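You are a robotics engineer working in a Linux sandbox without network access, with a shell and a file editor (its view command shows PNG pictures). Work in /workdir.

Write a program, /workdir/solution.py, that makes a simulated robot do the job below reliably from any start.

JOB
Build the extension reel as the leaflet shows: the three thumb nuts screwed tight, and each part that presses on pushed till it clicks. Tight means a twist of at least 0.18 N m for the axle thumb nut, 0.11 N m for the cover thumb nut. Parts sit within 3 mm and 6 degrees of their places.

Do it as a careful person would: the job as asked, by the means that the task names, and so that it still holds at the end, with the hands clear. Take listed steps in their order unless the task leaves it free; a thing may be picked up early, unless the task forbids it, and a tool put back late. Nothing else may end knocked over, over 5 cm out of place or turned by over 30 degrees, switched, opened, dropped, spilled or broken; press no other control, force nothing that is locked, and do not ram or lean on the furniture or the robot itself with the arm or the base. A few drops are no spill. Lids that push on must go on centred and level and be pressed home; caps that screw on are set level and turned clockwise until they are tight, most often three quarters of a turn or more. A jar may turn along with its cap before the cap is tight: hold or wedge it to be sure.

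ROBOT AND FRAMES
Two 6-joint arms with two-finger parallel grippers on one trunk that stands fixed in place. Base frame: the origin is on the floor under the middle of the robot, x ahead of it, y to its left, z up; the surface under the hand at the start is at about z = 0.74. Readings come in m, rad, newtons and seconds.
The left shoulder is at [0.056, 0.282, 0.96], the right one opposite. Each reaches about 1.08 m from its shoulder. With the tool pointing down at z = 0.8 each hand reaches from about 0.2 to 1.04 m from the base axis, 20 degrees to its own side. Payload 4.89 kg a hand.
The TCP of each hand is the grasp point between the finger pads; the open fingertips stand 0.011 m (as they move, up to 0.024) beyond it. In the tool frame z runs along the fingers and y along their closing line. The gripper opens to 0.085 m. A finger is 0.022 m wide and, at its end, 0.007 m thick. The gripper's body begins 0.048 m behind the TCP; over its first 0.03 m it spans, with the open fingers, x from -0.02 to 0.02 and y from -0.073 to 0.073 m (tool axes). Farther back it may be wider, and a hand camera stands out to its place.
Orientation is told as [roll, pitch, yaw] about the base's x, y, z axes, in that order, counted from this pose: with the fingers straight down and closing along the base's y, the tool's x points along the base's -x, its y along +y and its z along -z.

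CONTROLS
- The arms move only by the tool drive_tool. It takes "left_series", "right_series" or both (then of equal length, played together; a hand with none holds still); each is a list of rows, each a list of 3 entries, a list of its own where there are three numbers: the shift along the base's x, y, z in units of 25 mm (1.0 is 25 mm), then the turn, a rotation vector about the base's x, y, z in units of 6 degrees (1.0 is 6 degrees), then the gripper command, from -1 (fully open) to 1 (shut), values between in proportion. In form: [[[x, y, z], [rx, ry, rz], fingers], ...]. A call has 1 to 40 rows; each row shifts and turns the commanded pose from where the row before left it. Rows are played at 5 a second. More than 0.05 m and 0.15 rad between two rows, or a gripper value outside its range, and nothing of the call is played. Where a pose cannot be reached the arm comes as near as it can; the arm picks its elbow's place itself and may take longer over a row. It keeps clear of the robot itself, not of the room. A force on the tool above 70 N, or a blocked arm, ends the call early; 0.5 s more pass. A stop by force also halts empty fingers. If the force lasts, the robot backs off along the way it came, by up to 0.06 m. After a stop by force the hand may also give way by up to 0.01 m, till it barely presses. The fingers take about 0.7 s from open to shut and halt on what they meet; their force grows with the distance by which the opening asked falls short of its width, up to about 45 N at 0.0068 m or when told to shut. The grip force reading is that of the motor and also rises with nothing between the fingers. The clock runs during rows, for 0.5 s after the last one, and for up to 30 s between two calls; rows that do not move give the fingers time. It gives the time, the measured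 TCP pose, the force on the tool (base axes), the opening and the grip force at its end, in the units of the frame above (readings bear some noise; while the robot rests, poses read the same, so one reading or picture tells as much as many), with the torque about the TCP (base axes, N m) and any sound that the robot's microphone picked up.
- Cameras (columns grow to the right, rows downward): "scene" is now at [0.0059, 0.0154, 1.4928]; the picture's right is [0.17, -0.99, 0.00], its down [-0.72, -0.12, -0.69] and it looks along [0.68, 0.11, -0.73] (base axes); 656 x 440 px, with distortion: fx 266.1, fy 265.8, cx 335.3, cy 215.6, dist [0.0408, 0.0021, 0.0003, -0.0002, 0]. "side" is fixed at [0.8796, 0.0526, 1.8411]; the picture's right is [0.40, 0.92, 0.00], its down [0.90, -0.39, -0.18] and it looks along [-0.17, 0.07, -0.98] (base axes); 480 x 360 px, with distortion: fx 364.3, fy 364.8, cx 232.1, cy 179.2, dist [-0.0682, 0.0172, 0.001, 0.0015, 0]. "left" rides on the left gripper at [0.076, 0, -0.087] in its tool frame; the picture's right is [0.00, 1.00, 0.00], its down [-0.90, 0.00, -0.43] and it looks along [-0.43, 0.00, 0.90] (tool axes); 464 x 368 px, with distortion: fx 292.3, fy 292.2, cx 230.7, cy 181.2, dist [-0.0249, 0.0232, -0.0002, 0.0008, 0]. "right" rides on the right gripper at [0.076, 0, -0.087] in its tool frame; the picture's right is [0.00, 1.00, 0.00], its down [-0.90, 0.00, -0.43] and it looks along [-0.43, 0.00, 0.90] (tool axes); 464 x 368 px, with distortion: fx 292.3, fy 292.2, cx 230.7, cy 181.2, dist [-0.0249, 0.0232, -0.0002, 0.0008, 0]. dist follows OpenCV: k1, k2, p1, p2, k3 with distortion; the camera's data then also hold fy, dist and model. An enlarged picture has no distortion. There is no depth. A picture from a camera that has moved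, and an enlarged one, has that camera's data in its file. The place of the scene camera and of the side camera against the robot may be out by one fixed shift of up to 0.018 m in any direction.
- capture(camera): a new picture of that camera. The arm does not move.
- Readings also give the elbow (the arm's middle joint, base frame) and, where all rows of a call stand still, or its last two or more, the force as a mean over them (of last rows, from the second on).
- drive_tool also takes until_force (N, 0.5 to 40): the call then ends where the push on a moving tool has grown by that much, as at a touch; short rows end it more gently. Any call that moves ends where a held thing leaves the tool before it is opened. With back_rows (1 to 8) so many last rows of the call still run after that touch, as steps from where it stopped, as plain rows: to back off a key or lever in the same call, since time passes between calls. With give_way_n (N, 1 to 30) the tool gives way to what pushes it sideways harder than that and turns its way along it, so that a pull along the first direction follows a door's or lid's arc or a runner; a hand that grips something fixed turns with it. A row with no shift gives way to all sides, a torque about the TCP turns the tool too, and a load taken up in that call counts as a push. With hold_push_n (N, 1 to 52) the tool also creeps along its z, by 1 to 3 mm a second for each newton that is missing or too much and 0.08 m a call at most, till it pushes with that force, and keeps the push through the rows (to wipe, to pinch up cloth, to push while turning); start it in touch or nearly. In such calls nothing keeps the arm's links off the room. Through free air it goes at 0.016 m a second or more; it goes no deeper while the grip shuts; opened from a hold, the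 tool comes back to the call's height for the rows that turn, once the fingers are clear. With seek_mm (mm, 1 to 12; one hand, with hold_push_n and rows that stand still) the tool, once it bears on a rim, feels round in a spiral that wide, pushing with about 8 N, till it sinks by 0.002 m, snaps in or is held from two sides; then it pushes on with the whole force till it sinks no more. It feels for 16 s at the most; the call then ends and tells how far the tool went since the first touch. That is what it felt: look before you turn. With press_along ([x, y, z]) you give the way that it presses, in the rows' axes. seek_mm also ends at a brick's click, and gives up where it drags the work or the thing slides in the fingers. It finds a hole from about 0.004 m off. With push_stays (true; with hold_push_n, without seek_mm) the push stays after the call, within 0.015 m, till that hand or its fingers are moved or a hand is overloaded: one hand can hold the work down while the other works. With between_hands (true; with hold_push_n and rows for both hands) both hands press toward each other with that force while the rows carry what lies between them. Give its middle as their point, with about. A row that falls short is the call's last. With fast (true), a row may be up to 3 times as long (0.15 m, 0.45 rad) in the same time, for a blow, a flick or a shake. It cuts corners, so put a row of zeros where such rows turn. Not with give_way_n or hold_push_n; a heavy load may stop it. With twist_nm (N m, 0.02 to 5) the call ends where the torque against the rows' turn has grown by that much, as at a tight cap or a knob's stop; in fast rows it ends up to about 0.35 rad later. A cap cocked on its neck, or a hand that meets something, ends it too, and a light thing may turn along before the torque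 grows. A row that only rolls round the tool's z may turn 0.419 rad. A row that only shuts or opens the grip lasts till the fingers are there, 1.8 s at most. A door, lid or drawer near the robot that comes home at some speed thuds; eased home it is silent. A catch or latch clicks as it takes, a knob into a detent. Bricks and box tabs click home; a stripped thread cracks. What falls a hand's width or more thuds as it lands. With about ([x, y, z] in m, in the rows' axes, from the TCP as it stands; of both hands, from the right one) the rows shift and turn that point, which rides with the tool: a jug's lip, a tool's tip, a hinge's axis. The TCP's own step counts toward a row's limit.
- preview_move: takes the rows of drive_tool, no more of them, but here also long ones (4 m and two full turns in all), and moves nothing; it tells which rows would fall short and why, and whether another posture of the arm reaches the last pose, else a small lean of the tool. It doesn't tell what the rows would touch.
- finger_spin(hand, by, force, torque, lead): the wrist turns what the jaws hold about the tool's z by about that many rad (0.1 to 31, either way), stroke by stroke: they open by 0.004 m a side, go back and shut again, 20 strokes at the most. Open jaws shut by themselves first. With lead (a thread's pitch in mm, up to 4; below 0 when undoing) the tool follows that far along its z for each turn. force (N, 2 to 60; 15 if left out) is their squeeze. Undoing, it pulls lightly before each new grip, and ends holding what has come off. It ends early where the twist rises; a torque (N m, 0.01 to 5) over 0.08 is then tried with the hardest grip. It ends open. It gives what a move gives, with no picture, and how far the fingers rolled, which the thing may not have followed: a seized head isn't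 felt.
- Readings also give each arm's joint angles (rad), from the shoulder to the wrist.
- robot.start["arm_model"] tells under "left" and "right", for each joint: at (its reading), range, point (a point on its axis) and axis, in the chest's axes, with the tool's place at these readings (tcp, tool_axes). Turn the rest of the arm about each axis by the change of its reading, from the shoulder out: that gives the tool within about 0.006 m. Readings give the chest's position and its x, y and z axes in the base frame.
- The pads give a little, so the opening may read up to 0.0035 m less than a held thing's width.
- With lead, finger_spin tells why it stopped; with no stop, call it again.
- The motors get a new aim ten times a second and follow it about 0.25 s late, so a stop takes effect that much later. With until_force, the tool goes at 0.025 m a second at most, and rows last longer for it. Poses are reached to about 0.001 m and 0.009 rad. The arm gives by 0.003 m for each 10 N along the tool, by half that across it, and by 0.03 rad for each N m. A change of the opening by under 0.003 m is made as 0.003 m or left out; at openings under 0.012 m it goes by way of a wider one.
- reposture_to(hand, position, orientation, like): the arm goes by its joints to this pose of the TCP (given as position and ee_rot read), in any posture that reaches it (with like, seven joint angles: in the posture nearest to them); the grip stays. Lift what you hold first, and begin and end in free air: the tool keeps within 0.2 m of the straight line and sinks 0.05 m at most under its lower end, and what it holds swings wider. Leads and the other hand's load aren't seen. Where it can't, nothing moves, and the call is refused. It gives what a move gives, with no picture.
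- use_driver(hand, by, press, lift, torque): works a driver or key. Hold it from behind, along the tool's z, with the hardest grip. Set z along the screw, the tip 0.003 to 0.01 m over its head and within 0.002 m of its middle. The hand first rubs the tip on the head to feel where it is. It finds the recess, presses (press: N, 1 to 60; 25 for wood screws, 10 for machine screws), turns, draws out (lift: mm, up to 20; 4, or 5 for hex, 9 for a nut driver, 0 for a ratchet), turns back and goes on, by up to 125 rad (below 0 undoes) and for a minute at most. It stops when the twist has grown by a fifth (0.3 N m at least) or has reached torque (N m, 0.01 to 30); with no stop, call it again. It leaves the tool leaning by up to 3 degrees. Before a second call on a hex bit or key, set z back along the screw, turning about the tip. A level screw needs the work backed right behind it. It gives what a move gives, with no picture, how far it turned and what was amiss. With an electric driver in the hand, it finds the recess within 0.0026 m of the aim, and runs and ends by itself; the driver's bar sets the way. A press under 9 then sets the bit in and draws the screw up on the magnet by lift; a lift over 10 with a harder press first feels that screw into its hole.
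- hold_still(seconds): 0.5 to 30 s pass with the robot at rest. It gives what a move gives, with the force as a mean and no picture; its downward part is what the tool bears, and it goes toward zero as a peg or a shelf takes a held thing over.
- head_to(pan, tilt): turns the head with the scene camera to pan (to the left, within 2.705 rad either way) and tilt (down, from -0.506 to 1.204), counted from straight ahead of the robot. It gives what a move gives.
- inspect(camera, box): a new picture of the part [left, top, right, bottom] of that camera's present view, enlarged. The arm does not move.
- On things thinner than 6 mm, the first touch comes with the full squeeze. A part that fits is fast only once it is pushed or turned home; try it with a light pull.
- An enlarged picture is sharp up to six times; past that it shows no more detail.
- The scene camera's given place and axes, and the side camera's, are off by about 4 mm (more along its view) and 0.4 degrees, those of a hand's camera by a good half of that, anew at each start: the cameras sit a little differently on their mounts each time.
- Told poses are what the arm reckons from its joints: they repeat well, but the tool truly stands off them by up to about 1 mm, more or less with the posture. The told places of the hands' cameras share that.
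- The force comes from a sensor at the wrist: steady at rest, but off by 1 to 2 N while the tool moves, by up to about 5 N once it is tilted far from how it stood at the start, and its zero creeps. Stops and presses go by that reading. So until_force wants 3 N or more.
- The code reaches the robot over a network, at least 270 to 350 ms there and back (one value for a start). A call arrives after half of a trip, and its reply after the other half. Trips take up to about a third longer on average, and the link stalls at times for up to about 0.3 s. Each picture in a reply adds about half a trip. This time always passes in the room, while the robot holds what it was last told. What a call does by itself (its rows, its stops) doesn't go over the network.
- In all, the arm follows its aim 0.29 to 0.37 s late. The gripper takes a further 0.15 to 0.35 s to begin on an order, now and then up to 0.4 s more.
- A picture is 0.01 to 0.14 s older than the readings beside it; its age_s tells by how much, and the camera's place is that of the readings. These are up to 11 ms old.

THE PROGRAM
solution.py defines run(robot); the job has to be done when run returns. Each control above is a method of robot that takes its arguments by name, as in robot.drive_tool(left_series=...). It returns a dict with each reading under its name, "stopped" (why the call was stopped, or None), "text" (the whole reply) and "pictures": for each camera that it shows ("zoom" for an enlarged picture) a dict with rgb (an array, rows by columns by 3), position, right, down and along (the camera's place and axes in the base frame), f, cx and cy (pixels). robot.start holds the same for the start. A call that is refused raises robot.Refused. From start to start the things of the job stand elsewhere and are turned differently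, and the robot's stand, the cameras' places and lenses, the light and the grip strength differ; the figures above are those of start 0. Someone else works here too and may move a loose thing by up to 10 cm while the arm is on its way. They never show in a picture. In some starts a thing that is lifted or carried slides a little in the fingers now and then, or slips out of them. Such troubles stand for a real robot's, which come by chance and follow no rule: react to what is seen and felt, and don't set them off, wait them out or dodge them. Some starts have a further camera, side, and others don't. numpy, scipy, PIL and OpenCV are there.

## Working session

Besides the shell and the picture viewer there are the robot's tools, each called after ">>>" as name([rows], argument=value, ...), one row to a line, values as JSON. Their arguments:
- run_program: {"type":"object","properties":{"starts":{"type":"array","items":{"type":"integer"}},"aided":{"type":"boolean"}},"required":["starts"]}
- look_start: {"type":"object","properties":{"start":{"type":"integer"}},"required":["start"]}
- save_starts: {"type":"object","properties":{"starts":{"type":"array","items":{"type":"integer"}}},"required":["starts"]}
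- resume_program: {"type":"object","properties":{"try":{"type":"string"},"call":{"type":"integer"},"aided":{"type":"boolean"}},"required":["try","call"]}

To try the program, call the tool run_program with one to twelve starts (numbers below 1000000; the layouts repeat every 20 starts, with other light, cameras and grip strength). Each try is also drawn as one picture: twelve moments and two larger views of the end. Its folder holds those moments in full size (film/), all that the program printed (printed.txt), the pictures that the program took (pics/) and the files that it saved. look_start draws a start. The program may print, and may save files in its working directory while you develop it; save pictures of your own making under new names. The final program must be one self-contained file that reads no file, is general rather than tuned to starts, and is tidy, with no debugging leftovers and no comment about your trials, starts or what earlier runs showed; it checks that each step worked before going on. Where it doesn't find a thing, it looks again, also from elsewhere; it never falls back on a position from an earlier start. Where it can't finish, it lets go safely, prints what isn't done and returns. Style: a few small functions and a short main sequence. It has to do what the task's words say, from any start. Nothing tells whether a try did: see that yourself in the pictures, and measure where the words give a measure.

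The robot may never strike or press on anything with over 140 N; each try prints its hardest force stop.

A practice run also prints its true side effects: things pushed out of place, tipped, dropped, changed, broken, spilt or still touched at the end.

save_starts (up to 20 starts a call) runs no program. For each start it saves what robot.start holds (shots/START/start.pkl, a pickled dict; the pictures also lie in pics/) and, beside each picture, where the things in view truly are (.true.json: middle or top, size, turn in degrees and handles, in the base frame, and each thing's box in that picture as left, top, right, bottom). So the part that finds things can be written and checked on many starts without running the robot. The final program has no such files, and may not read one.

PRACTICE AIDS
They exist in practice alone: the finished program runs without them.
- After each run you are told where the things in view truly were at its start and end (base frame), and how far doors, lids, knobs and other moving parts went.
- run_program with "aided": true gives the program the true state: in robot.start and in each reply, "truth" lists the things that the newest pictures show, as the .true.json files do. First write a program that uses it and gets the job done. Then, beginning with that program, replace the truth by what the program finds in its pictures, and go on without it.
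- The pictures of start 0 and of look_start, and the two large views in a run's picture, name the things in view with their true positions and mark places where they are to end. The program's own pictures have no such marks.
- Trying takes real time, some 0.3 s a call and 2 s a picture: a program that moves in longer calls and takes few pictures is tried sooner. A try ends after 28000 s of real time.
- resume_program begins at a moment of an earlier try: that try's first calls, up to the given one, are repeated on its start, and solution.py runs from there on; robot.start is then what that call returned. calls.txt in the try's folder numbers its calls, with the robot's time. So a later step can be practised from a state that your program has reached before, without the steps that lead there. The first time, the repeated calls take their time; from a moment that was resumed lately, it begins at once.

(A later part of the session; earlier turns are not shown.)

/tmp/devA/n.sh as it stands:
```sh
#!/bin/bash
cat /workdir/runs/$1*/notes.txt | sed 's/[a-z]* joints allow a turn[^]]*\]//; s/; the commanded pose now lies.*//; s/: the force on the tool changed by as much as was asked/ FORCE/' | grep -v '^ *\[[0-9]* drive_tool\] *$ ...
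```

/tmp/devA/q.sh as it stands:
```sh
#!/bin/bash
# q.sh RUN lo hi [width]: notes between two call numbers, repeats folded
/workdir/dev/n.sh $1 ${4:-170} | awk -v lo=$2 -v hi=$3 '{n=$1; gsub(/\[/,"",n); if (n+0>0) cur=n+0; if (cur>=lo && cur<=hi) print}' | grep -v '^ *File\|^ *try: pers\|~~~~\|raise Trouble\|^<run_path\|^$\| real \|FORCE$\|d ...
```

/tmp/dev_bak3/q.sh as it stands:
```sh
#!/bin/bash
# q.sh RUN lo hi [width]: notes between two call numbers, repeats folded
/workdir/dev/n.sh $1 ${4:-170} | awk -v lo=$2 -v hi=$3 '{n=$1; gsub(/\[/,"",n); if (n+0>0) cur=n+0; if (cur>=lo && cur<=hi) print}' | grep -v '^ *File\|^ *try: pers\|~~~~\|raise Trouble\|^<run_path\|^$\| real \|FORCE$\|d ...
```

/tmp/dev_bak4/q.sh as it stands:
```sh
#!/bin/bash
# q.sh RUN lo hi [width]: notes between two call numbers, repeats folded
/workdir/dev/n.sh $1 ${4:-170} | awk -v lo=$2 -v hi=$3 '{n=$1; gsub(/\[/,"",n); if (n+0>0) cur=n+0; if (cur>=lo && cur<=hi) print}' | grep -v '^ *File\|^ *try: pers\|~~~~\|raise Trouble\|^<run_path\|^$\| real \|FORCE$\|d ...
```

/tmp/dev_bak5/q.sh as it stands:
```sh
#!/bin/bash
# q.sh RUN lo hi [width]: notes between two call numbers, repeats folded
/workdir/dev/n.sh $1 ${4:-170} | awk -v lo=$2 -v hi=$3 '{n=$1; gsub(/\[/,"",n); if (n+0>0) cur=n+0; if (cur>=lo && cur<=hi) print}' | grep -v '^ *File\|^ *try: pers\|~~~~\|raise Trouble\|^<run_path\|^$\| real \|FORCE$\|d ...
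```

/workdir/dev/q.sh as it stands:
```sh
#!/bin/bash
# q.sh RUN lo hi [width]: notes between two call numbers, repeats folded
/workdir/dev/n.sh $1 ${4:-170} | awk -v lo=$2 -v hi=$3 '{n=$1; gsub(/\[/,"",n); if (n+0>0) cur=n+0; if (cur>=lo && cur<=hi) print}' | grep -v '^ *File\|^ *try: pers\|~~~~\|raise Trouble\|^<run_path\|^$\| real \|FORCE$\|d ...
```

```bash
cd /workdir/dev; ./q.sh 027_start94 180 245 200; echo; ./q.sh 027_start96 270 470 200
```

```text
181 441s follow shell [-0.23 -0.59 -0.68] 0.27 (0.71 1423.56)
181 441s fitted reel drum [0.91 0.65 0.28] tilt 0.25 (0.77 920.19) True
181 441s standing reel drum [0.91 0.65 0.28] [-0.13 0.21 -0.39]
181 441s KEPT fitting the reel drum
185 450s follow shell [0.5 0.69 1.26] 0.21 (0.59 156.46)
189 462s measure axle washer left [0.27 0.29 0.05] tilt 0.00 (0.90 506.11)
189 462s PLAN axle washer left seat seat 1.34 lean 0.00 pick 0.00 tips [ 0. 0. -1.5]
191 466s pregrasp [-0.27 -0.73 0. ] (0.82 252.38)
194 472s grip axle washer 31.00 22.90 0.5 [-1.1 0.2 5.1]
195 474s TROUBLE the fingers missed the axle washer
201 488s follow shell [-0.12 0.01 -0.27] 0.06 (0.52 68.35)
205 498s measure axle washer left [ 0.01 -0.2 -0.07] tilt 0.00 (0.90 500.71)
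205 498s PLAN axle washer left seat seat 1.65 lean 0.00 pick 0.00 tips [ 0. 0. -1.5]
207 506s pregrasp [-0.21 0.13 -0. ] (0.92 303.58)
210 512s grip axle washer 31.00 23.70 0.3 [-0.2 1. 0.4]
211 513s TROUBLE the fingers missed the axle washer
217 526s follow shell [-0.04 0.05 0.1 ] 0.14 (0.53 73.85)
221 536s measure axle washer left [ 0.33 1.93 -0.13] tilt 0.00 (0.92 555.10)
221 536s PLAN axle washer left seat seat 2.23 lean 0.00 pick 0.00 tips [ 1.5 0. -1.5]
223 542s pregrasp [-0.23 -0.84 -0.01] (0.91 341.88)
226 548s grip axle washer 31.00 30.40 42.0 [0.4 0.1 0. ]
229 554s hold [ 0.14 -0.82 0.1 ] [0.06 0.07 0.03] (0.71 195.54) 30.40
234 565s at [ 0.35 0.08 -0.75] [-0.2 0. 1.1]
236 568s KEPT axle washer in
242 576s follow shell [-0.28 -0.61 -1.56] -0.44 (0.72 544.23)
242 576s fitted axle washer [0.22 0.67 0.42] tilt 1.58 (0.87 558.01) True
242 576s standing axle washer [0.22 0.67 0.42] [ 1.06 1.17 -0.08]
242 576s KEPT fitting the axle washer

272 806s find_again reel drum [-0.47 0.22 0.43] -1.70 (0.83 1269.00)
278 822s follow shell [ 0.45 -0.22 -0.18] 0.10 (0.82 332.01)
278 822s fitted axle thumb nut [-0.08 0.09 0.23] tilt 0.56 (0.79 496.24) True
278 822s standing axle thumb nut [-0.08 0.09 0.23] [ 0.37 0.4 -0.09]
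278 822s KEPT fitting the axle thumb nut
283 837s measure carrying handle right [0.22 0.1 0.19] tilt 90.19 (0.65 422.26)
283 837s PLAN carrying handle right lay lay 1.72 lean 112.50 pick 22.31 tips [ 6. 45. 4.]
285 846s pregrasp [-0.13 0.12 -0.01] (0.69 250.84)
287 850s TROUBLE the fingers met something on their way to the carrying handle
294 867s measure carrying handle left [-0.01 1.76 -0.44] tilt 89.82 (0.65 416.31)
294 867s PLAN carrying handle left lay lay 1.87 lean 112.50 pick 22.68 tips [ 6. 45. 4.]
296 874s pregrasp [ 0.18 0.1 -0. ] (0.60 176.06)
298 878s TROUBLE the fingers met something on their way to the carrying handle
304 891s measure carrying handle left [-0.07 0.01 0.38] tilt 90.96 (0.65 382.90)
304 891s PLAN carrying handle left lay lay 1.88 lean 112.50 pick 21.54 tips [-6. 45. 4.]
306 897s pregrasp [-0.14 -0.17 -0. ] (0.65 200.09)
309 902s grip carrying handle 8.90 0.00 41.2 [-1.3 0.5 -0.9]
310 903s TROUBLE the fingers missed the carrying handle
314 912s find_again shell [-0. -0.15 -0.23] -0.13 (0.62 392.19)
318 922s find_again reel drum [-0.58 0.31 0.19] -0.14 (0.83 1287.01)
339 970s identify drum cover [ 0.69 -0.2 0.75] tilt 0.00 (0.74 624.54) True 10.38
343 983s identify carrying handle [ 0.52 -0.26 0.76] tilt 88.17 (0.63 351.89) True 9.86
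343 983s identify thermal cutout [ 0.52 -0.26 0.76] tilt 168.98 (0.46 62.84) True 18.05
343 983s identify crank grip [ 0.52 -0.26 0.76] tilt 92.58 (0.32 70.96) True 15.40
348 1003s identify socket module [0.54 0.17 0.75] tilt 0.00 (0.85 498.31) True 13.70
353 1020s identify thermal cutout [ 0.51 -0.14 0.75] tilt 90.03 (0.74 294.87) True 8.00
357 1032s identify crank grip [ 0.8 -0.41 0.74] tilt 86.07 (0.67 328.24) True 10.58
361 1043s identify cover thumb nut 1 [ 0.54 -0.12 0.75] tilt 0.00 (0.80 406.53) True 12.09
365 1054s identify cover thumb nut 2 [ 0.56 -0.21 0.75] tilt 0.00 (0.81 401.42) True 12.31
369 1064s identify reset button [ 0.85 -0.25 0.74] tilt 0.00 (0.86 219.55) True 6.68
374 1080s identify lead guide [0.61 0.41 0.75] tilt 90.01 (0.71 340.55) True 5.75
379 1097s measure carrying handle right [-0.18 0.02 0.5 ] tilt 90.21 (0.63 415.31)
379 1097s PLAN carrying handle right lay lay 2.86 lean 112.50 pick 22.29 tips [-3. 45. 4.]
381 1104s pregrasp [-0.65 -0.04 -0. ] (0.65 233.29)
384 1111s grip carrying handle 8.90 8.80 50.9 [-0.5 0.7 0.3]
387 1119s hold [-0.64 -0.12 -0.34] [-0.51 -0.2 -0.4 ] (0.80 251.34) 8.80
389 1124s set down [0.07 0.43 1.08]
397 1138s follow shell [ 0.76 -1.37 0.59] -0.04 (0.77 1000.11)
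402 1152s measure carrying handle left [ 0.56 1.78 -1.78] tilt 89.45 (0.80 549.15)
402 1152s PLAN carrying handle left hand over hand over 1.29 lean 90.00 pick 22.44 tips [ 1.5 20.5 25. ]
404 1157s pregrasp [ 0.05 0.2 -0. ] (0.75 258.38)
407 1163s grip carrying handle 20.00 11.50 0.1 [-1.2 0.5 -0.3]
408 1165s TROUBLE the fingers missed the carrying handle
417 1182s follow shell [-0.13 -0.01 0.3 ] 0.04 (0.77 960.74)
422 1198s measure carrying handle left [-25.69 38.54 -17.85] tilt 47.04 (0.42 173.04)
422 1198s TROUBLE the carrying handle is not where it was
434 1227s identify carrying handle [0.68 0.29 0.75] tilt 90.76 (0.79 415.60) True 9.48
441 1246s follow shell [ 0.19 -0.12 -0.4 ] -0.02 (0.76 961.75)
446 1261s measure carrying handle left [ 0.28 0.18 -0.27] tilt 90.03 (0.80 572.98)
446 1261s PLAN carrying handle left hand over hand over 2.33 lean 90.00 pick 0.08 tips [ 6. 23.5 25. ]
448 1266s pregrasp [-0.06 0.2 -0. ] (0.73 267.78)
451 1273s grip carrying handle 20.00 19.90 50.6 [-2.2 0.7 -0.3]
454 1279s hold [0.02 0.02 0.03] [0.47 0.29 0.29] (0.64 161.95) 19.90
454 1279s handover 2.73 [[ 0. 0.38 -0.92]
 [-0. -0.01 0.04]] [[ 1. -0. 0.01]
 [-0.02 0.02 0.02]]
457 1285s taker sees [ 0.83 -0.67 -0.74] [-0.25 -0.48 -0.18] (0.62 177.09)
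459 1292s grip carrying handle 20.00 19.90 51.0 [ 5.5 -0.6 -0.1]
464 1305s hold [-0.26 0.34 -0.19] [-0.08 -0.12 -0.04] (0.57 135.08) 19.90
466 1307s hold [-0. 0.04 -0.01] [-0.14 0.02 0.03] (0.57 130.60) 19.90
470 1315s at [ 0.4 0.52 12.33] [ 0.5 0.2 -0.9]
```

```bash
cd /workdir/dev; ls; wc -l p*.py; cat off.py
```

```text
arm0.py
base0.py
build.py
cal.pkl
collect.py
core.py
devlib.py
dry.py
ed.py
exp1.py
exp2.py
exp3.py
exp4.py
exp5.py
exp6.py
exp7.py
exp8.py
exp9.py
fits0.pkl
fits1.pkl
kin_test.py
lab.py
m1.py
m10.py
m2.py
m3.pkl
m3.py
m4.pkl
m4.py
m5.pkl
m5.py
m6.pkl
m6.py
m7.py
m8.py
m9.py
mc.py
measure.py
mont.py
n.sh
off.py
ortho.py
p1_geom.py
p2_kin.py
p3_vision.py
p4_parts.py
p5_world.py
p6_arm.py
p7_plan.py
p8_bench.py
p9_work.py
places.pkl
pp.py
q.sh
rec.py
show.py
sn.py
snaps.py
st.py
t.py
t1.py
t10.py
t11.py
t12.py
t13.py
t14.py
t15.py
t16.py
t17.py
t18.py
t2.py
t3.py
t4.py
t5.py
t6.py
t7.py
t8.py
t9.py
tc.py
ts.py
  187 p1_geom.py
   41 p2_kin.py
  168 p3_vision.py
  178 p4_parts.py
  115 p5_world.py
  197 p6_arm.py
  142 p7_plan.py
  285 p8_bench.py
  557 p9_work.py
   10 pp.py
 1880 total
import pickle,sys,time,glob
sys.path.insert(0,'/workdir/dev')
from show import sheet
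exec(''.join(open(f).read() for f in sorted(glob.glob('/workdir/dev/p[1-9]_*.py'))))
np.set_printoptions(precision=2,suppress=True,linewidth=200)
RUNS=sorted(glob.glob('/workdir/runs/00[67]_start*'),key=lambda r:r[-2:])
def load(r):
    log,T=pickle.load(open(r+'/log.pkl','rb'))
    b=np.array([t for t in T if 'board' in t['name']][0]['centre'])*[1,1,0]+[0,0,.752]
    return log,T,b
def mk(l,mount=np.eye(4),width=.085):
    p=dict(l['pic']); p['rgb']=cv2.imdecode(p['png'],1); v=View(p,mount); v.rgb=p['rgb']
    if l['side']!='scene':
        v.hand=v.told@inverse(CAMERA); v.screens=[faces_of(moved(v.hand,b)) for b in gripper_boxes(width)[:6]]
    return v
def draw(v,items,im=None,z=1):
    im=(v.rgb if im is None else im).copy()
    if z!=1: im=cv2.resize(im,None,fx=z,fy=z,interpolation=cv2.INTER_CUBIC)
    for sh,p in items:
        for x,y in v.outline(sh,p,4)[1]: im[int(round((y+.5)*z-.5)),int(round((x+.5)*z-.5))]=(255,255,0) 
    return im

def note(*a): pass
def snap(*a): pass
def keep(*a): pass

import json,os,re,functools
@functools.cache
def picmap(run):
    r=glob.glob('/workdir/runs/'+run+'*')[0]
    calls=[int(l.split()[0]) for l in open(r+'/calls.txt') if 'inspect' in l]
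    fs=sorted(glob.glob(r+'/pics/*zoom.json'),key=lambda f:int(os.path.basename(f).split('_')[0]))
    return dict(zip(calls[-len(fs):],fs))
def state(run,call):
    r=glob.glob('/workdir/runs/'+run+'*')[0]
    ns=sorted(int(re.findall(r'_(\d+)\.pkl',f)[0]) for f in glob.glob(r+'/state_*.pkl'))
    return pickle.load(open(r+'/state_%d.pkl'%max([n for n in ns if n<=call] or ns[:1]),'rb'))
def pic(run,call,side=None,width=.085,grey=True):
    f=picmap(run)[call]; d=json.load(open(f)); d['rgb']=cv2.imread(f[:-4]+'png')[:,:,::-1].copy()
    v=View(d,state(run,call)[1][side=='right'][0] if side else np.eye(4)); v.rgb=d['rgb']; v.hand=v.told@inverse(CAMERA)
    v.screens=v.fingers=[faces_of(moved(v.hand,b)) for b in gripper_boxes(width)[:6]]
    if side and grey: v.grey=ref(run,side)
    return v
def before(run,call,n=2): return [c for c in picmap(run) if c<=call][-n:]
def bench_at(run,call):
    class R: start=pickle.load(open('/workdir/shots/2/start.pkl','rb'))
    b=Bench(R); b.places,arms,side,b.fitted=state(run,call)[:4]; return b

def votes_im(v,sh,p,z=1.6,gain=1.3):
    im=cv2.resize(np.clip(v.rgb*gain,0,255).astype(np.uint8),None,fx=z,fy=z,interpolation=cv2.INTER_CUBIC)
    _,px,nm=v.outline(sh,p,6)
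    for a,b in zip(px,nm):
        s=v.agreement(a[None],b[None],2).sum()
        cv2.circle(im,tuple(np.round((a+.5)*z).astype(int).tolist()),2,(0,255,0) if s>.6 else (255,255,0) if s>.3 else (255,0,0),-1)
    return im
def put(ims,cols,f='/workdir/a.png',s=1):
    ims=list(ims); ims+=[ims[0]*0]*(-len(ims)%cols)
    im=np.vstack([np.hstack(ims[k:k+cols]) for k in range(0,len(ims),cols)])
    cv2.imwrite(f,cv2.resize(im,None,fx=s,fy=s,interpolation=cv2.INTER_AREA)[:,:,::-1])

@functools.cache
def overview_calls(run,side):
    L=open(glob.glob('/workdir/runs/'+run+'*')[0]+'/notes.txt').read()
    c=int(re.search(r'(\d+) \d+s calibrated '+side,L)[1]); return [k for k in picmap(run) if k>c][:4]
@functools.cache
def ref(run,side):
    pts=moved(state(run,0)[0]['board'],np.mgrid[-0.14:0.14:.01,-0.39:0.39:.01,:1].reshape(3,-1).T)
    o=np.vstack([v.tints(v.project(pts[v.shows(pts)])) for v in [pic(run,k,side,grey=False) for k in overview_calls(run,side)]])
    return np.median(o[np.abs(o[:,1])<.2],axis=0)
```

```bash
cd /workdir/dev; cat p1_*.py p2_*.py
```

```text
"""Builds the extension reel: finds each part by its edges, stands it up if it lies, and fits it."""
import contextlib
import functools
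import itertools
from dataclasses import dataclass

import cv2
import numpy as np
from scipy.ndimage import gaussian_filter
from scipy.spatial import ConvexHull

MM = 1e-3
X, Y, Z = np.eye(3)
DOWN = np.diag([-1.0, 1.0, -1.0])


# ---------------------------------------------------------------- poses

def unit(v):
    return np.asarray(v, float) / (np.linalg.norm(v) + 1e-12)


def turn(vector):
    return cv2.Rodrigues(np.asarray(vector, float))[0]


def turn_vector(rotation):
    return cv2.Rodrigues(np.ascontiguousarray(rotation))[0].ravel()


def turn_onto(a, b):
    """The least rotation that takes direction a to direction b."""
    axis = np.cross(a, b)
    if np.linalg.norm(axis) < 1e-9:
        return np.eye(3) if np.dot(a, b) > 0 else turn(np.pi * unit(np.cross(a, [0.6, 0.7, 0.4])))
    return turn(unit(axis) * np.arctan2(np.linalg.norm(axis), np.dot(a, b)))


def pose(place=(0, 0, 0), rotation=np.eye(3)):
    result = np.eye(4)
    result[:3, :3], result[:3, 3] = rotation, place
    return result


def inverse(p):
    return pose(-p[:3, :3].T @ p[:3, 3], p[:3, :3].T)


def moved(p, points):
    return np.asarray(points) @ p[:3, :3].T + p[:3, 3]


def shifted(p, by):
    return pose(p[:3, 3] + by, p[:3, :3])


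def nudged(p, step):
    """Pose p after a shift (first three numbers) and a turn about its own origin (last three)."""
    return pose(p[:3, 3] + step[:3], turn(step[3:6]) @ p[:3, :3])


def difference(a, b):
    """The step that nudges pose b into pose a."""
    return np.r_[a[:3, 3] - b[:3, 3], turn_vector(a[:3, :3] @ b[:3, :3].T)]


def tilt_of(p):
    return np.degrees(np.arccos(np.clip(p[2, 2], -1, 1)))


def yaw_of(p):
    return np.arctan2(p[1, 0] - p[0, 1], p[0, 0] + p[1, 1])


def levelled(p):
    return pose(p[:3, 3], turn(Z * yaw_of(p)))


# ---------------------------------------------------------------- shapes (given in mm)

def ring(radius, z, at=(0, 0)):
    angles = np.linspace(0, 2 * np.pi, 96 if radius > 25 else 48 if radius > 5 else 24, endpoint=False)
    radius *= 1 + (np.pi / len(angles)) ** 2 / 3
    return np.c_[at[0] + radius * np.cos(angles), at[1] + radius * np.sin(angles), np.full(len(angles), z)] * MM


def lathe(*profile, at=(0, 0)):
    return np.vstack([ring(radius, z, at) for radius, z in profile])


def rounded(radius, z, fillet):
    """The profile of a top edge at (radius, z) that is rounded off."""
    return [(radius - fillet * (1 - np.cos(a)), z - fillet * (1 - np.sin(a))) for a in np.linspace(0, np.pi / 2, 5)]


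def oblong(length, width, z, at=(0, 0)):
    return np.array([(at[0] + a * length / 2, at[1] + b * width / 2, z)
                     for a, b in ((1, 1), (-1, 1), (-1, -1), (1, -1))]) * MM


def block(length, width, foot, top, at=(0, 0), fillet=0.0, chamfer=0.0):
    corners = np.array(list(itertools.product((-1, 1), repeat=3)))
    ball = [unit(v) for v in itertools.product((0, 1, 2), repeat=3) if 2 in v]
    cuts = [fillet * (1 - v) for v in ball] if fillet else chamfer * (1 - np.eye(3)) if chamfer else [0]
    half = np.array([length, width, top - foot]) / 2
    return (np.vstack([corners * (half - cut) for cut in cuts]) + [*at, (foot + top) / 2]) * MM


def tube(inner, outer, foot, top):
    """A round wall, as convex pieces."""
    walls = np.stack([ring(radius, z) for radius in (inner, outer) for z in (foot, top)])
    return [walls[:, np.arange(k, k + 7, 3) % 96].reshape(-1, 3) for k in range(0, 96, 6)]


def creases(length, width, height, inset):
    """The twelve edges of a block: the ends of each, and the outward directions of its two faces."""
    half = np.array([length, width, height]) / 2 - inset
    return [(((a * i + b * k + np.outer((1, -1), c)) * half + Z * height / 2) * MM, np.array([a * i, b * k]))
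            for a, b, c in ((X, Y, Z), (Y, Z, X), (Z, X, Y)) for i in (1, -1) for k in (1, -1)]


def on_side(line, x):
    """A flat line set upright on the face at x."""
    return np.c_[np.full(len(line), x * MM), line[:, 0] * np.sign(x), line[:, 1]]


def on_foot(line):
    return line[::-1]


def faces_of(points):
    planes = ConvexHull(points).equations
    return planes[np.unique(np.round(planes, 4), axis=0, return_index=True)[1]]


def crosses(faces, eye, points, slack=0.15 * MM):
    """Whether the line of sight from the eye to each point passes through a convex solid."""
    start = faces[:, :3] @ eye + faces[:, 3] + slack
    slope = (points - eye) @ faces[:, :3].T + 1e-12
    hit = -start / slope
    enter = np.where(slope < 0, hit, 0).max(1)
    leave = np.where(slope > 0, hit, 1).min(1)
    return enter < leave


class Shape:
    """Convex solids whose outlines show, closed lines (holes, rims) that show from their open side,
    further convex bulk that only takes up room, and creases of the first solid."""

    def __init__(self, solids=(), lines=(), bulk=(), folds=()):
        self.solids, self.lines, self.body, self.folds = list(solids), list(lines), [*solids, *bulk], folds
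        self.faces = [faces_of(solid) for solid in self.body]
        self.points = np.vstack([*solids, *lines])
        self.middle, self.tint = (self.points.min(0) + self.points.max(0)) / 2, None
        self.radius = np.linalg.norm(self.points - self.middle, axis=1).max()

    def edges(self, eye, spacing):
        """Points on the edges that show from the eye (own frame), and the edges' directions there."""
        sight = turn_onto(unit(self.middle - eye), Z)
        found = []
        for index, solid in enumerate(self.solids):
            seen = (solid - eye) @ sight.T
            outline = solid[cv2.convexHull((seen[:, :2] / seen[:, 2:]).astype(np.float32), returnPoints=False).ravel()]
            found.append((*along(outline, spacing), index))
        for line in self.lines:
            if np.cross(line[1] - line[0], line[2] - line[1]) @ (eye - line[0]) > 0:
                found.append((*along(line, spacing), -1))
        found += [(*along(ends, 2 * spacing), 0) for ends, sides in self.folds if (sides @ unit(eye - ends[0]) > 0.2).all()]
        points, ways = (np.vstack([f[k] for f in found] + [np.zeros((0, 3))]) for k in (0, 1))
        owner = np.concatenate([np.full(len(f[0]), f[2]) for f in found] + [[]])
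        shows = np.ones(len(points), bool)
        for index, faces in enumerate(self.faces):
            other = shows & (owner != index)
            shows[other] = ~crosses(faces, eye, points[other])
        return points[shows], ways[shows]


def along(loop, spacing):
    steps = np.roll(loop, -1, axis=0) - loop
    lengths = np.linalg.norm(steps, axis=1) + 1e-12
    ends = np.cumsum(lengths)
    count = max(4, int(ends[-1] / spacing))
    at = (np.arange(count) + 0.5) * ends[-1] / count
    index = np.searchsorted(ends, at)
    ways = steps[index] / lengths[index, None]
    return loop[index] + ways * (at - ends[index] + lengths[index])[:, None], ways


# ---------------------------------------------------------------- the arms' geometry

PAN_AXIS = np.array([0.06, 0.42, 0.96])
UPPER_ARM, FOREARM, SIDESTEP, WRIST, HAND = 0.425, 0.392, 0.134, 0.100, 0.242
JOINT_LOW = np.array([-1.3, -0.9, 0.30, -0.9, 0.30, -2.95])
JOINT_HIGH = np.array([1.6, 1.6, 2.65, 4.0, 2.84, 2.95])
CAMERA = pose([0.0757, 0, -0.0863], turn(Y * -0.4451) @ turn(Z * np.pi / 2))
MIRROR = {"left": np.eye(4), "right": np.diag([1.0, -1.0, 1.0, 1.0])}


def posture(side, hands):
    """For a stack of hand poses: joint angles (NaN where out of reach), and points along the arm."""
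    hands = MIRROR[side] @ np.reshape(hands, (-1, 4, 4)) @ MIRROR[side]
    fingers = hands[:, :3, 2]
    knuckle = hands[:, :3, 3] - HAND * fingers - PAN_AXIS
    with np.errstate(invalid="ignore"):
        pan = -np.arctan2(knuckle[:, 1], knuckle[:, 0]) - np.arcsin(SIDESTEP / np.hypot(*knuckle[:, :2].T))
        ahead, aside = np.c_[np.cos(pan), -np.sin(pan), 0 * pan], np.c_[np.sin(pan), np.cos(pan), 0 * pan]
        link = np.cross(fingers, aside)
        link /= np.linalg.norm(link, axis=1)[:, None]
        wrist = knuckle - WRIST * link
        out, up = (wrist * ahead).sum(1), wrist[:, 2]
        elbow = np.arccos((out ** 2 + up ** 2 - UPPER_ARM ** 2 - FOREARM ** 2) / (2 * UPPER_ARM * FOREARM))
    lift = np.arctan2(out, up) - np.arctan2(FOREARM * np.sin(elbow), UPPER_ARM + FOREARM * np.cos(elbow))
    pitch = lift + elbow - np.arctan2(-link[:, 2], (link * ahead).sum(1))
    lean = np.arccos(-(fingers * aside).sum(1))
    roll = np.arctan2(-(hands[:, :3, 1] * link).sum(1), -(hands[:, :3, 0] * link).sum(1))
    angles = np.c_[pan, lift, elbow, pitch, lean, roll]
    angles[~((angles > JOINT_LOW) & (angles < JOINT_HIGH)).all(1)] = np.nan
    bend = UPPER_ARM * (np.sin(lift)[:, None] * ahead + np.cos(lift)[:, None] * Z)
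    motor = wrist + SIDESTEP * aside
    bones = np.stack([bend, (bend + motor) / 2, motor, wrist, knuckle, knuckle + 0.07 * fingers], axis=1)
    return angles, (bones + PAN_AXIS) * MIRROR[side].diagonal()[:3]


def hand_rotation(side, angles):
    pan, lift, elbow, pitch, lean, roll = angles
    rotation = turn(-Z * pan) @ turn(Y * (lift + elbow - pitch)) @ turn(X * (lean - np.pi / 2)) @ turn(Z * roll) @ DOWN
    return MIRROR[side][:3, :3] @ rotation @ MIRROR[side][:3, :3]
```

```bash
cd /workdir/dev; cat p3_*.py p4_*.py
```

```text
# ---------------------------------------------------------------- seeing

def tint_gap(tints, tint, slack):
    """How far tints lie from what a thing of this tint shows on its partly shaded sides."""
    slack += 0.2 * np.hypot(*tint[1:])
    return np.linalg.norm((tints - tint + 0.35 * X) / [0.55, slack, slack], axis=-1)


class View:
    """An undistorted picture, its camera, and the convex things that stand in its way."""

    def __init__(self, picture, mount=np.eye(4), grey=0):
        u, _, v = np.linalg.svd(np.array([picture[key] for key in ("right", "down", "along")], float).T)
        self.told = pose(picture["position"], u @ v)
        self.camera = self.told @ mount
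        self.f, self.centre = picture["f"], np.array([picture["cx"], picture["cy"]])
        self.image = cv2.GaussianBlur(picture["rgb"].astype(np.float32), (0, 0), 0.7)
        self.size = np.array(self.image.shape[1::-1])
        self.grey, self.fingers, self.screens, self.slopes = grey, [], [], {}

    def project(self, points):
        seen = moved(inverse(self.camera), points)
        return seen[..., :2] / seen[..., 2:] * self.f + self.centre

    def scale(self, point):
        """Pixels per metre at a point."""
        return self.f / moved(inverse(self.camera), point)[2]

    def shows(self, points):
        pixels = self.project(points)
        clear = ((pixels > 3) & (pixels < self.size - 4)).all(1)
        for faces in self.screens:
            clear[clear] = ~crosses(faces, self.camera[:3, 3], points[clear])
        return clear

    def tints(self, pixels):
        """Log brightness, red and blue at these pixels, against the board's grey."""
        column, row = np.moveaxis(np.round(pixels).clip(0, self.size - 1).astype(int), -1, 0)
        return np.log(self.image[row, column] + 8) @ np.array([[1 / 3, 1, 0], [1 / 3, -1, -1], [1 / 3, 0, 1]]) - self.grey

    def outline(self, shape, p, gap=5):
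        """The shape's visible edge points at pose p, about gap pixels apart: places, pixels and normals."""
        points, ways = shape.edges(moved(inverse(p), self.camera[:3, 3]), gap / self.scale(moved(p, shape.middle)))
        points, ahead = moved(p, points), moved(p, points + ways * 1e-4)
        clear = self.shows(points)
        pixels = self.project(points[clear])
        normals = (self.project(ahead[clear]) - pixels)[:, ::-1] * [1, -1]
        return points[clear], pixels, normals / (np.linalg.norm(normals, axis=1)[:, None] + 1e-12)

    def directions(self, shrink):
        """The picture's edge directions as (cos, sin) of twice their angle, fading where edges are faint."""
        if shrink not in self.slopes:
            small = cv2.resize(np.sqrt(self.image + 4), None, fx=1 / shrink, fy=1 / shrink, interpolation=cv2.INTER_AREA)
            gy, gx = np.gradient(cv2.GaussianBlur(small, (0, 0), 0.6), axis=(0, 1))
            xx, yy, xy = (gx * gx).sum(2), (gy * gy).sum(2), (gx * gy).sum(2)
            field = np.dstack([xx - yy, 2 * xy]) / (xx + yy + 6 * np.median(xx + yy) + 0.004)[..., None]
            self.slopes[shrink] = cv2.GaussianBlur(field, (0, 0), 0.6)
        return self.slopes[shrink]

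    def borders(self, shrink, tint):
        """The outward direction of the borders of what has a tint."""
        if (shrink, tint) not in self.slopes:
            pixels = np.mgrid[:self.size[0], :self.size[1]].T
            inside = 1 / (1 + tint_gap(self.tints(pixels), tint, 0.12) ** 6 / 3) if tint else 0.0 * pixels[..., 0]
            small = cv2.resize(inside, None, fx=1 / shrink, fy=1 / shrink, interpolation=cv2.INTER_AREA)
            self.slopes[shrink, tint] = -2.0 * np.dstack(np.gradient(cv2.GaussianBlur(small, (0, 0), 0.8))[::-1]).astype(np.float32)
        return self.slopes[shrink, tint]

    def agreement(self, pixels, normals, shrink, reach=0, tint=None):
        """How well the picture's edges, and the borders of a tint, follow these edge points, for all shifts within reach."""
        field = np.pad(np.dstack([self.directions(shrink), self.borders(shrink, tint)]), ((reach + 1,) * 2, (reach + 1,) * 2, (0, 0)))
        windows = np.lib.stride_tricks.sliding_window_view(field, (2 * reach + 1,) * 2, axis=(0, 1))
        column, row = np.round((pixels + 0.5) / shrink + 0.5).astype(int).T
        wanted = np.c_[normals[:, 0] ** 2 - normals[:, 1] ** 2, 2 * normals[:, 0] * normals[:, 1], normals]
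        return np.tensordot(wanted.astype(np.float32), windows[row, column], 2)

    def nearest_edges(self, pixels, normals, reach):
        """How far the picture's edge lies from each point along its normal, and how distinct it is."""
        offsets = np.arange(-reach - 2, reach + 2.1, 0.5)
        profile = 0
        for aside in (-2.4, -1.2, 0, 1.2, 2.4):
            at = (pixels + aside * normals[:, ::-1] * [1, -1])[:, None] + offsets[:, None] * normals[:, None]
            profile += cv2.remap(self.image, at.astype(np.float32), None, cv2.INTER_LINEAR, None, cv2.BORDER_REPLICATE) / 5
        slope = np.linalg.norm(profile[:, 4:] - profile[:, :-4], axis=2)
        before, here, after, offsets = slope[:, :-2], slope[:, 1:-1], slope[:, 2:], offsets[3:-3]
        merit = (here >= before) * (here > after) * np.sqrt(here) * np.exp(-0.8 * (offsets / reach) ** 2)
        best = np.arange(len(pixels)), merit.argmax(1)
        a, b, c, found = before[best], here[best], after[best], merit[best] > 0
        return offsets[best[1]] + found * 0.25 * (a - c) / np.minimum(a - 2 * b + c, -1e-6), found * b / (b + 6)


def edge_equations(shape, p, view, reach, snap):
    """Linear equations for a step of the pose (6 columns) and of the camera on its mount (6 more)."""
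    points, pixels, normals = view.outline(shape, p)
    if len(points) < 4:
        return np.zeros((0, 12)), np.zeros(0), np.zeros(0)
    scale, jump = view.scale(points.mean(0)), np.zeros(2)
    if snap:
        cells = int(snap * scale / 2) + 1
        votes = view.agreement(pixels, normals, 2, cells, shape.tint)
        jump = 2.0 * (np.array(np.unravel_index(votes.argmax(), votes.shape))[::-1] - cells)
    span = max(2, round(reach * scale))
    offsets, weights = view.nearest_edges(pixels + jump, normals, span)
    seen = moved(inverse(view.camera), points)
    local = np.c_[normals, -(normals * seen[:, :2]).sum(1) / seen[:, 2]] * view.f / seen[:, 2:]
    pull = local @ view.camera[:3, :3].T
    rows = np.c_[pull, np.cross(points - p[:3, 3], pull), -local, -np.cross(seen, local)]
    return rows / span, (offsets + normals @ jump) / span, weights


def refine(shape, p, views, freedom, reaches=(2, 1.2, 0.7, 0.4, 0.25), snap=0.0, calibrate=False):
    """Moves pose p till the shape's edges lie on the pictures' edges; freedom is the covariance of p.

    With calibrate, the views' camera is also moved on its mount."""
    start, stiffness = p, np.zeros((12, 12))
    stiffness[:6, :6] = np.linalg.inv(freedom)
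    stiffness[6:, 6:] = np.diag(1 / np.repeat([0.003, 0.006], 3) ** 2 if calibrate else np.full(6, 1e16))
    for index, reach in enumerate(reaches):
        blocks = [edge_equations(shape, p, view, reach * MM, snap * (index == 0)) for view in views]
        rows, offsets, weights = (np.concatenate(column) for column in zip(*blocks))
        mount = difference(inverse(views[0].told) @ views[0].camera, np.eye(4))
        back, step, trust = np.r_[difference(start, p), -mount * calibrate], np.zeros(12), weights
        for _ in range(5):
            step = np.linalg.solve(rows.T @ (rows * trust[:, None]) + stiffness, rows.T @ (trust * offsets) + stiffness @ back)
            trust = weights / (1 + ((offsets - rows @ step) / 0.25) ** 2)
        p = nudged(p, step)
        for view in views if calibrate else ():
            view.camera = view.camera @ nudged(np.eye(4), step[6:])
    return p


def freedom(shift, angle, axes=np.eye(3)):
    """A pose's covariance from its spread along (mm) and about (degrees) three axes."""
    spread = np.r_[np.ones(3) * shift * MM, np.radians(np.ones(3) * angle)]
    frame = np.kron(np.eye(2), axes)
    return frame @ np.diag(spread ** 2) @ frame.T


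def support(shape, p, views):
    """The share of the shape's edges that the pictures bear out, and a score that also grows with their length."""
    votes, count = np.zeros(2), 0
    for view in views:
        _, pixels, normals = view.outline(shape, p, 3)
        votes += [view.agreement(pixels, normals, 2, 0, tint).sum() for tint in (None, shape.tint)]
        count += len(pixels)
    return votes[0] / (count + 10), votes[1] - 0.3 * count


def guess(shape, rotations, middle, views, across, heights):
    """The rotation, and the place near this middle, that suit the pictures best."""
    cell = across / 12
    steps = np.arange(-across, across + cell / 2, cell)
    shifts = np.stack(np.meshgrid(steps, steps, np.arange(-heights, heights + cell / 2, cell)), -1).reshape(-1, 3)
    layouts = []
    for view in views:
        shrink = max(1, round(cell * view.scale(middle)))
        cells = np.round((view.project(middle + shifts) - view.project(middle)) / shrink).astype(int)
        layouts.append((view, shrink, np.abs(cells).max(), cells))
    found = []
    for rotation in rotations:
        p, total = pose(middle - rotation @ shape.middle, rotation), 0
        for view, shrink, reach, cells in layouts:
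            _, pixels, normals = view.outline(shape, p, 2.5 * shrink)
            total += view.agreement(pixels, normals, shrink, reach, shape.tint)[cells[:, 1] + reach, cells[:, 0] + reach] - 0.2 * len(pixels)
        found.append((total.max(), shifted(p, shifts[total.argmax()])))
    return max(found, key=lambda entry: entry[0])[1]


# ---------------------------------------------------------------- the kit
# A part's frame sits in the middle of its foot, with z up, x toward the handle and y to the left, as built.

STUDS = ((56, 0), (-56, 0))
SHAPES = {
    "shell": Shape(
        [lathe((8, 8.5), (8, 35.1), (7, 36.1)), lathe((3.95, 36.1), (3.95, 50.3), (3, 51.6)),
         block(25.8, 32.6, 0, 21.7, (-102.9, 0)), *[block(52.4, 19, 0, 22.8, (110.2, y)) for y in (45, -45)]],
        [ring(3, 51.6), ring(7, 36.1), ring(92.8, 52.8), ring(88.6, 52.8), oblong(12.7, 22.7, 21.7, (-104.5, 0)),
         *[oblong(9.7, 9.7, 23.5, (124, y)) for y in (45, -45)]],
        [*tube(88.8, 92.8, 0, 52.8), lathe((90, 0), (90, 8.5))]),
    "closed shell": Shape(
        [lathe((93.6, 53.9), (93.6, 56.9), (92.1, 58.4)), block(20, 114, 23.5, 43.5, (124, 0), fillet=5),
         block(12, 22, 7, 47, (-104.5, 0), fillet=2)], [], [lathe((92.8, 0), (92.8, 52.8))]),
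    "bearing bush": Shape(
        [lathe((19, 0), (19, 2.5)), lathe((12.95, 2.5), (12.95, 25.1), (11.6, 26.7))],
        [ring(8.4, 26.7), on_foot(ring(8.4, 0))]),
    "reel drum": Shape(
        [lathe((85, 0), (85, 2.4)), lathe((17.5, 2.4), (17.5, 22.4)),
         *[lathe((2.47, 40.9), (2.47, 55.6), (1.5, 57), at=at) for at in STUDS]],
        [ring(57.4, 40.9), ring(53.85, 40.9), ring(13.5, 22.4), *[ring(1.5, 57, at) for at in STUDS]],
        tube(53.9, 57.4, 2.4, 40.9)),
    "axle washer": Shape([lathe((15.5, 0), (15.5, 1.8))], [ring(4.3, 1.8), on_foot(ring(4.3, 0))]),
    "axle thumb nut": Shape(
        [lathe((12.5, 0), (12.5, 4)), lathe((15.25, 4), (15.25, 12.5), (14.1, 14))],
        [ring(4.3, 14), on_foot(ring(4.3, 0)), on_foot(ring(12.5, 0))]),
    "carrying handle": Shape(
        [block(20, 114, 15, 35, fillet=5), *[block(8.9, 8.9, 0, 15, (0, y)) for y in (45, -45)]]),
    "lead guide": Shape(
        [block(12, 22, 0, 40, fillet=2)], [on_side(ring(4.65, 0, (0, 27)), x) for x in (6, -6)], [], creases(12, 22, 40, 0.6)),
    "drum cover": Shape(
        [lathe((93.6, 0), (93.6, 3), (92.1, 4.5)), lathe((4, 4.5), (4, 20.2), (3, 21), at=(0, -70)),
         block(54.2, 54.2, 4.5, 20, chamfer=0.8), block(22.6, 26.7, 4.5, 14, (0, 66.2), chamfer=0.8)],
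        [*[ring(3.15, 4.5, at) for at in STUDS], oblong(46.7, 46.7, 20), oblong(16.7, 20.7, 14, (0, 66.2)),
         ring(3, 21, (0, -70))]),
    "cover thumb nut": Shape(
        [lathe((8, 0), (8, 4)), lathe((9.93, 4), (9.93, 22.4), (9, 24))],
        [ring(2.78, 24), ring(9, 24), on_foot(ring(2.78, 0)), on_foot(ring(8, 0))]),
    "thermal cutout": Shape([block(16, 20, 0, 22, fillet=1.8), lathe((3, 22), (3, 28), (2, 29))]),
    "reset button": Shape([lathe((7, 0), *rounded(7, 12.4, 2))], [on_foot(ring(3.3, 0))]),
    "crank grip": Shape(
        [lathe((9.4, 0), (9.4, 17.3)), lathe((9.4, 17.3), (10.9, 21), *rounded(10.9, 30.7, 4))], [on_foot(ring(4.3, 0))]),
    "socket module": Shape(
        [block(46, 46, 0, 28, fillet=2.5)],
        [oblong(8.7, 4.7, 28, (11.1, 0)), oblong(4.7, 7.1, 28, (-11.1, 11.1)), oblong(4.7, 7.1, 28, (-11.1, -11.1))]),
    "board": Shape(
        [block(300, 800, -12, 0), block(26, 62, 0, 18, (-110, -320)), block(46, 8, 0, 8, (35, 357))], [],
        [block(1200, 100, -12, 900, (0, -730)), block(250, 300, -12, 60, (375, 510)), block(250, 300, -12, 60, (375, -530))]),
    "leaflet": Shape(
        [], [np.array([(0, 210, 4), (0, -210, 4), (150, -210, 264), (150, 210, 264)]) * MM],
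        [block(195 - x, 420, 0, (x + 10) * 1.76, (97.5 + x / 2, 0)) for x in range(0, 150, 10)]),
}
SHAPES["shell"].middle = SHAPES["closed shell"].middle = 26 * MM * Z
SHAPES["carrying handle"].middle = 25 * MM * Z
AXLE_TOP = np.array([0, 0, 51.6]) * MM
WHITE, GREY, BLACK, ORANGE = (0.5, 0.03, -0.05), (0.05, 0.02, 0), (-0.9, 0.03, -0.02), (-0.3, 0.72, -0.3)
BLUE, BRASS, RED = (-0.2, -0.35, 0.41), (-0.4, 0.24, -0.72), (-0.4, 1.0, -0.1)
PALE = WHITE, GREY


@dataclass(frozen=True)
class Part:
    """How a part looks, is held and is fitted; lengths are in mm."""
    tint: tuple          # log brightness, red and blue against the board's grey
    alike: int           # in how many turns about its z it fits the same
    widths: tuple        # across x and across y where the pads bear; 0 where they may not
    zone: tuple          # the heights between which the pads bear
    floor: float         # the lowest that the fingertips may reach
    base: str            # what it goes onto
    seat: tuple          # where its foot ends there
    entry: float         # how far above the seat it first meets something
    finish: str          # "lay", "press" or "screw"
    pitch: float = 0.0
    twist: float = 0.0


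ROUND = 24
WASHER, HANDLE, GUIDE = "axle washer", "carrying handle", "lead guide"
PARTS = {
    "bearing bush": Part(WHITE, ROUND, (0, 26), (6, 25), 4.5, "shell", (0, 0, 9), 27.1, "lay"),
    "reel drum": Part(ORANGE, 2, (0, 35), (8, 22), 7, "shell", (0, 0, 12.5), 23, "lay"),
    "axle washer": Part(WHITE, ROUND, (0, 31), (0, 1.8), -1.5, "shell", (0, 0, 36.2), 15.4, "lay"),
    "axle thumb nut": Part(BLUE, ROUND, (0, 30.5), (4.5, 12.5), 0, "shell", (0, 0, 38), 13.6, "screw", 1.25, 0.18),
    "carrying handle": Part(BLACK, 2, (20, 0), (20, 30), 15, "shell", (124, 0, 8.5), 15, "press"),
    "lead guide": Part(GREY, 2, (12, 22), (2, 38), 0, "shell", (-104.5, 0, 7), 14.7, "press"),
    "drum cover": Part(ORANGE, 1, (54.2, 54.2), (9, 19), 7.5, "reel drum", (0, 0, 41.4), 15.6, "lay"),
    "cover thumb nut 1": Part(BRASS, ROUND, (0, 19.9), (13, 22), 0, "reel drum", (56, 0, 46.3), 10.7, "screw", 0.8, 0.11),
    "cover thumb nut 2": Part(BRASS, ROUND, (0, 19.9), (13, 22), 0, "reel drum", (-56, 0, 46.3), 10.7, "screw", 0.8, 0.11),
    "thermal cutout": Part(BLACK, 2, (16, 20), (2, 20), 0, "drum cover", (0, 66.2, 5.1), 8.9, "press"),
    "reset button": Part(RED, ROUND, (0, 14), (1, 10), -7.5, "thermal cutout", (0, 0, 22), 7, "press"),
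    "crank grip": Part(BLACK, ROUND, (0, 21.8), (19, 27), 0, "drum cover", (0, -70, 5.1), 15.9, "press"),
    "socket module": Part(WHITE, 1, (46, 46), (3, 26), 0, "drum cover", (0, 0, 5.1), 14.9, "press"),
}
FACES = {"up": np.eye(3), "broad": turn(Y * np.pi / 2), "narrow": turn(X * np.pi / 2), "down": turn(Y * np.pi)}


@functools.cache
def shape_of(name):
    shape = SHAPES[name.rstrip(" 12")]
    shape.tint = PARTS[name].tint if name in PARTS else None
    return shape


@functools.cache
def bare_shape(name):
    return Shape(shape_of(name).solids)


def turns_freely(name):
    """Whether a fitted part goes round with the drum."""
    return name != "shell" and (name == "reel drum" or turns_freely(PARTS[name].base))


def kin_of(name):
    """The parts that colour alone does not tell from this one."""
    return [other for other, part in PARTS.items() if part.tint == PARTS[name].tint or {part.tint, PARTS[name].tint} == {*PALE}]


def spins(axis, step):
    return [turn(axis * angle) for angle in np.radians(np.arange(0, 360, step))]


def resting_rotations(name):
    """The ways in which a loose part may stand, lie or lean, each turned to all sides."""
    if PARTS[name].tint == ORANGE:
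        return [spins(Z, 5), *[[yaw @ turn(Y * tilt) for yaw in spins(Z, 15)] for tilt in (0.2, 0.45)]]
    if name == HANDLE:
        return [[yaw @ turn(X * lean) @ face for yaw in spins(Z, 5)] for face in spins(Y, 90)[:3] for lean in (0, 0.15, -0.15, 0.35, -0.35)]
    if PARTS[name].alike != ROUND:
        leans = [np.eye(3), *[turn(0.33 * way) for way in (X, -X, Y, -Y)]]
        return [[yaw @ lean @ face for yaw in spins(Z, 15)] for face in FACES.values() for lean in leans]
    return [[FACES["up"]], [FACES["down"]], *[[yaw @ tilt for yaw in spins(Z, 15)] for tilt in spins(Y, 18)[1:10]]]


def has_colour(name, p, views, limit=1.6):
    """Whether the pictures show the part's colour just inside its outline; a dark part may mirror the orange around it."""
    samples, tint = [], PARTS[name].tint
    for view in views:
        _, pixels, normals = view.outline(bare_shape(name), p)
        samples.append(view.tints(pixels[:, None] + normals[:, None] * [[-1.2], [2]] * MM * view.scale(p[:3, 3])))
    if len(samples := np.vstack(samples)) < 10:
        return False
    inside, around = np.median(samples, axis=0)
    cast = around * [0, 0.8, 0.8] * (around[1] > 0.4 and tint not in PALE)
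    return tint_gap(np.array([inside, inside - cast]), tint, 0.2).min() < limit


def least_share(name):
    """How much of a loose part's edges has to show; of a white one more, since its colour tells little."""
    return 0.64 if PARTS[name].tint == WHITE else 0.48


def best_fits(name, poses, views, reaches, count=1):
    shape = shape_of(name)
    fits = [refine(shape, p, views, freedom(3, 10), reaches) for p in poses]
    return sorted(fits, key=lambda p: -support(shape, p, views)[1] * (1 + has_colour(name, p, views)))[:count]


def pin_down(name, p, views):
    """The exact pose of a part that is about at p, or turned over there."""
    shape, turns = shape_of(name), [0 * Z, X, Y, Z, Z / 2, -Z / 2]
    flips = [turn(vector * np.pi) for vector in turns[:{ROUND: 2, 2: 3, 1: 6}[PARTS[name].alike]]]
    p = best_fits(name, [p @ pose(shape.middle - flip @ shape.middle, flip) for flip in flips], views, (2, 1.2, 0.7, 0.4, 0.25))[0]
    if name == WASHER and tilt_of(p) > 90:
        p = p @ pose(2 * shape.middle, flips[1])
    flat = refine(shape, levelled(p), views, freedom(2, (0.01, 0.01, 3)), (0.7, 0.4, 0.25)) if tilt_of(p) < 4 else p
    return flat if support(shape, flat, views)[1] > 0.95 * support(shape, p, views)[1] else p


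def recognise(name, views, spot, across, heights=0.012):
    """The pose near the spot in which the part suits the pictures best."""
    shape, size, part = shape_of(name), across / 12 / MM, PARTS[name]
    tries = [guess(shape, group, spot, views, across, heights) for group in resting_rotations(name)]
    tries = best_fits(name, tries, views, (2 * size, 1.2 * size, 0.7 * size), 3)
    groups = [spins(Z, 5)] if part.tint == ORANGE else [spins(axis, 12) for axis in (X, Y, Z)[:2 + (part.alike != ROUND)]]
    tries += [guess(shape, p[:3, :3] @ np.array(group), moved(p, shape.middle), views, 0.012, 0.008) for p in tries for group in groups]
    return pin_down(name, best_fits(name, tries, views, (2, 1.2, 0.7, 0.4))[0], views)
```

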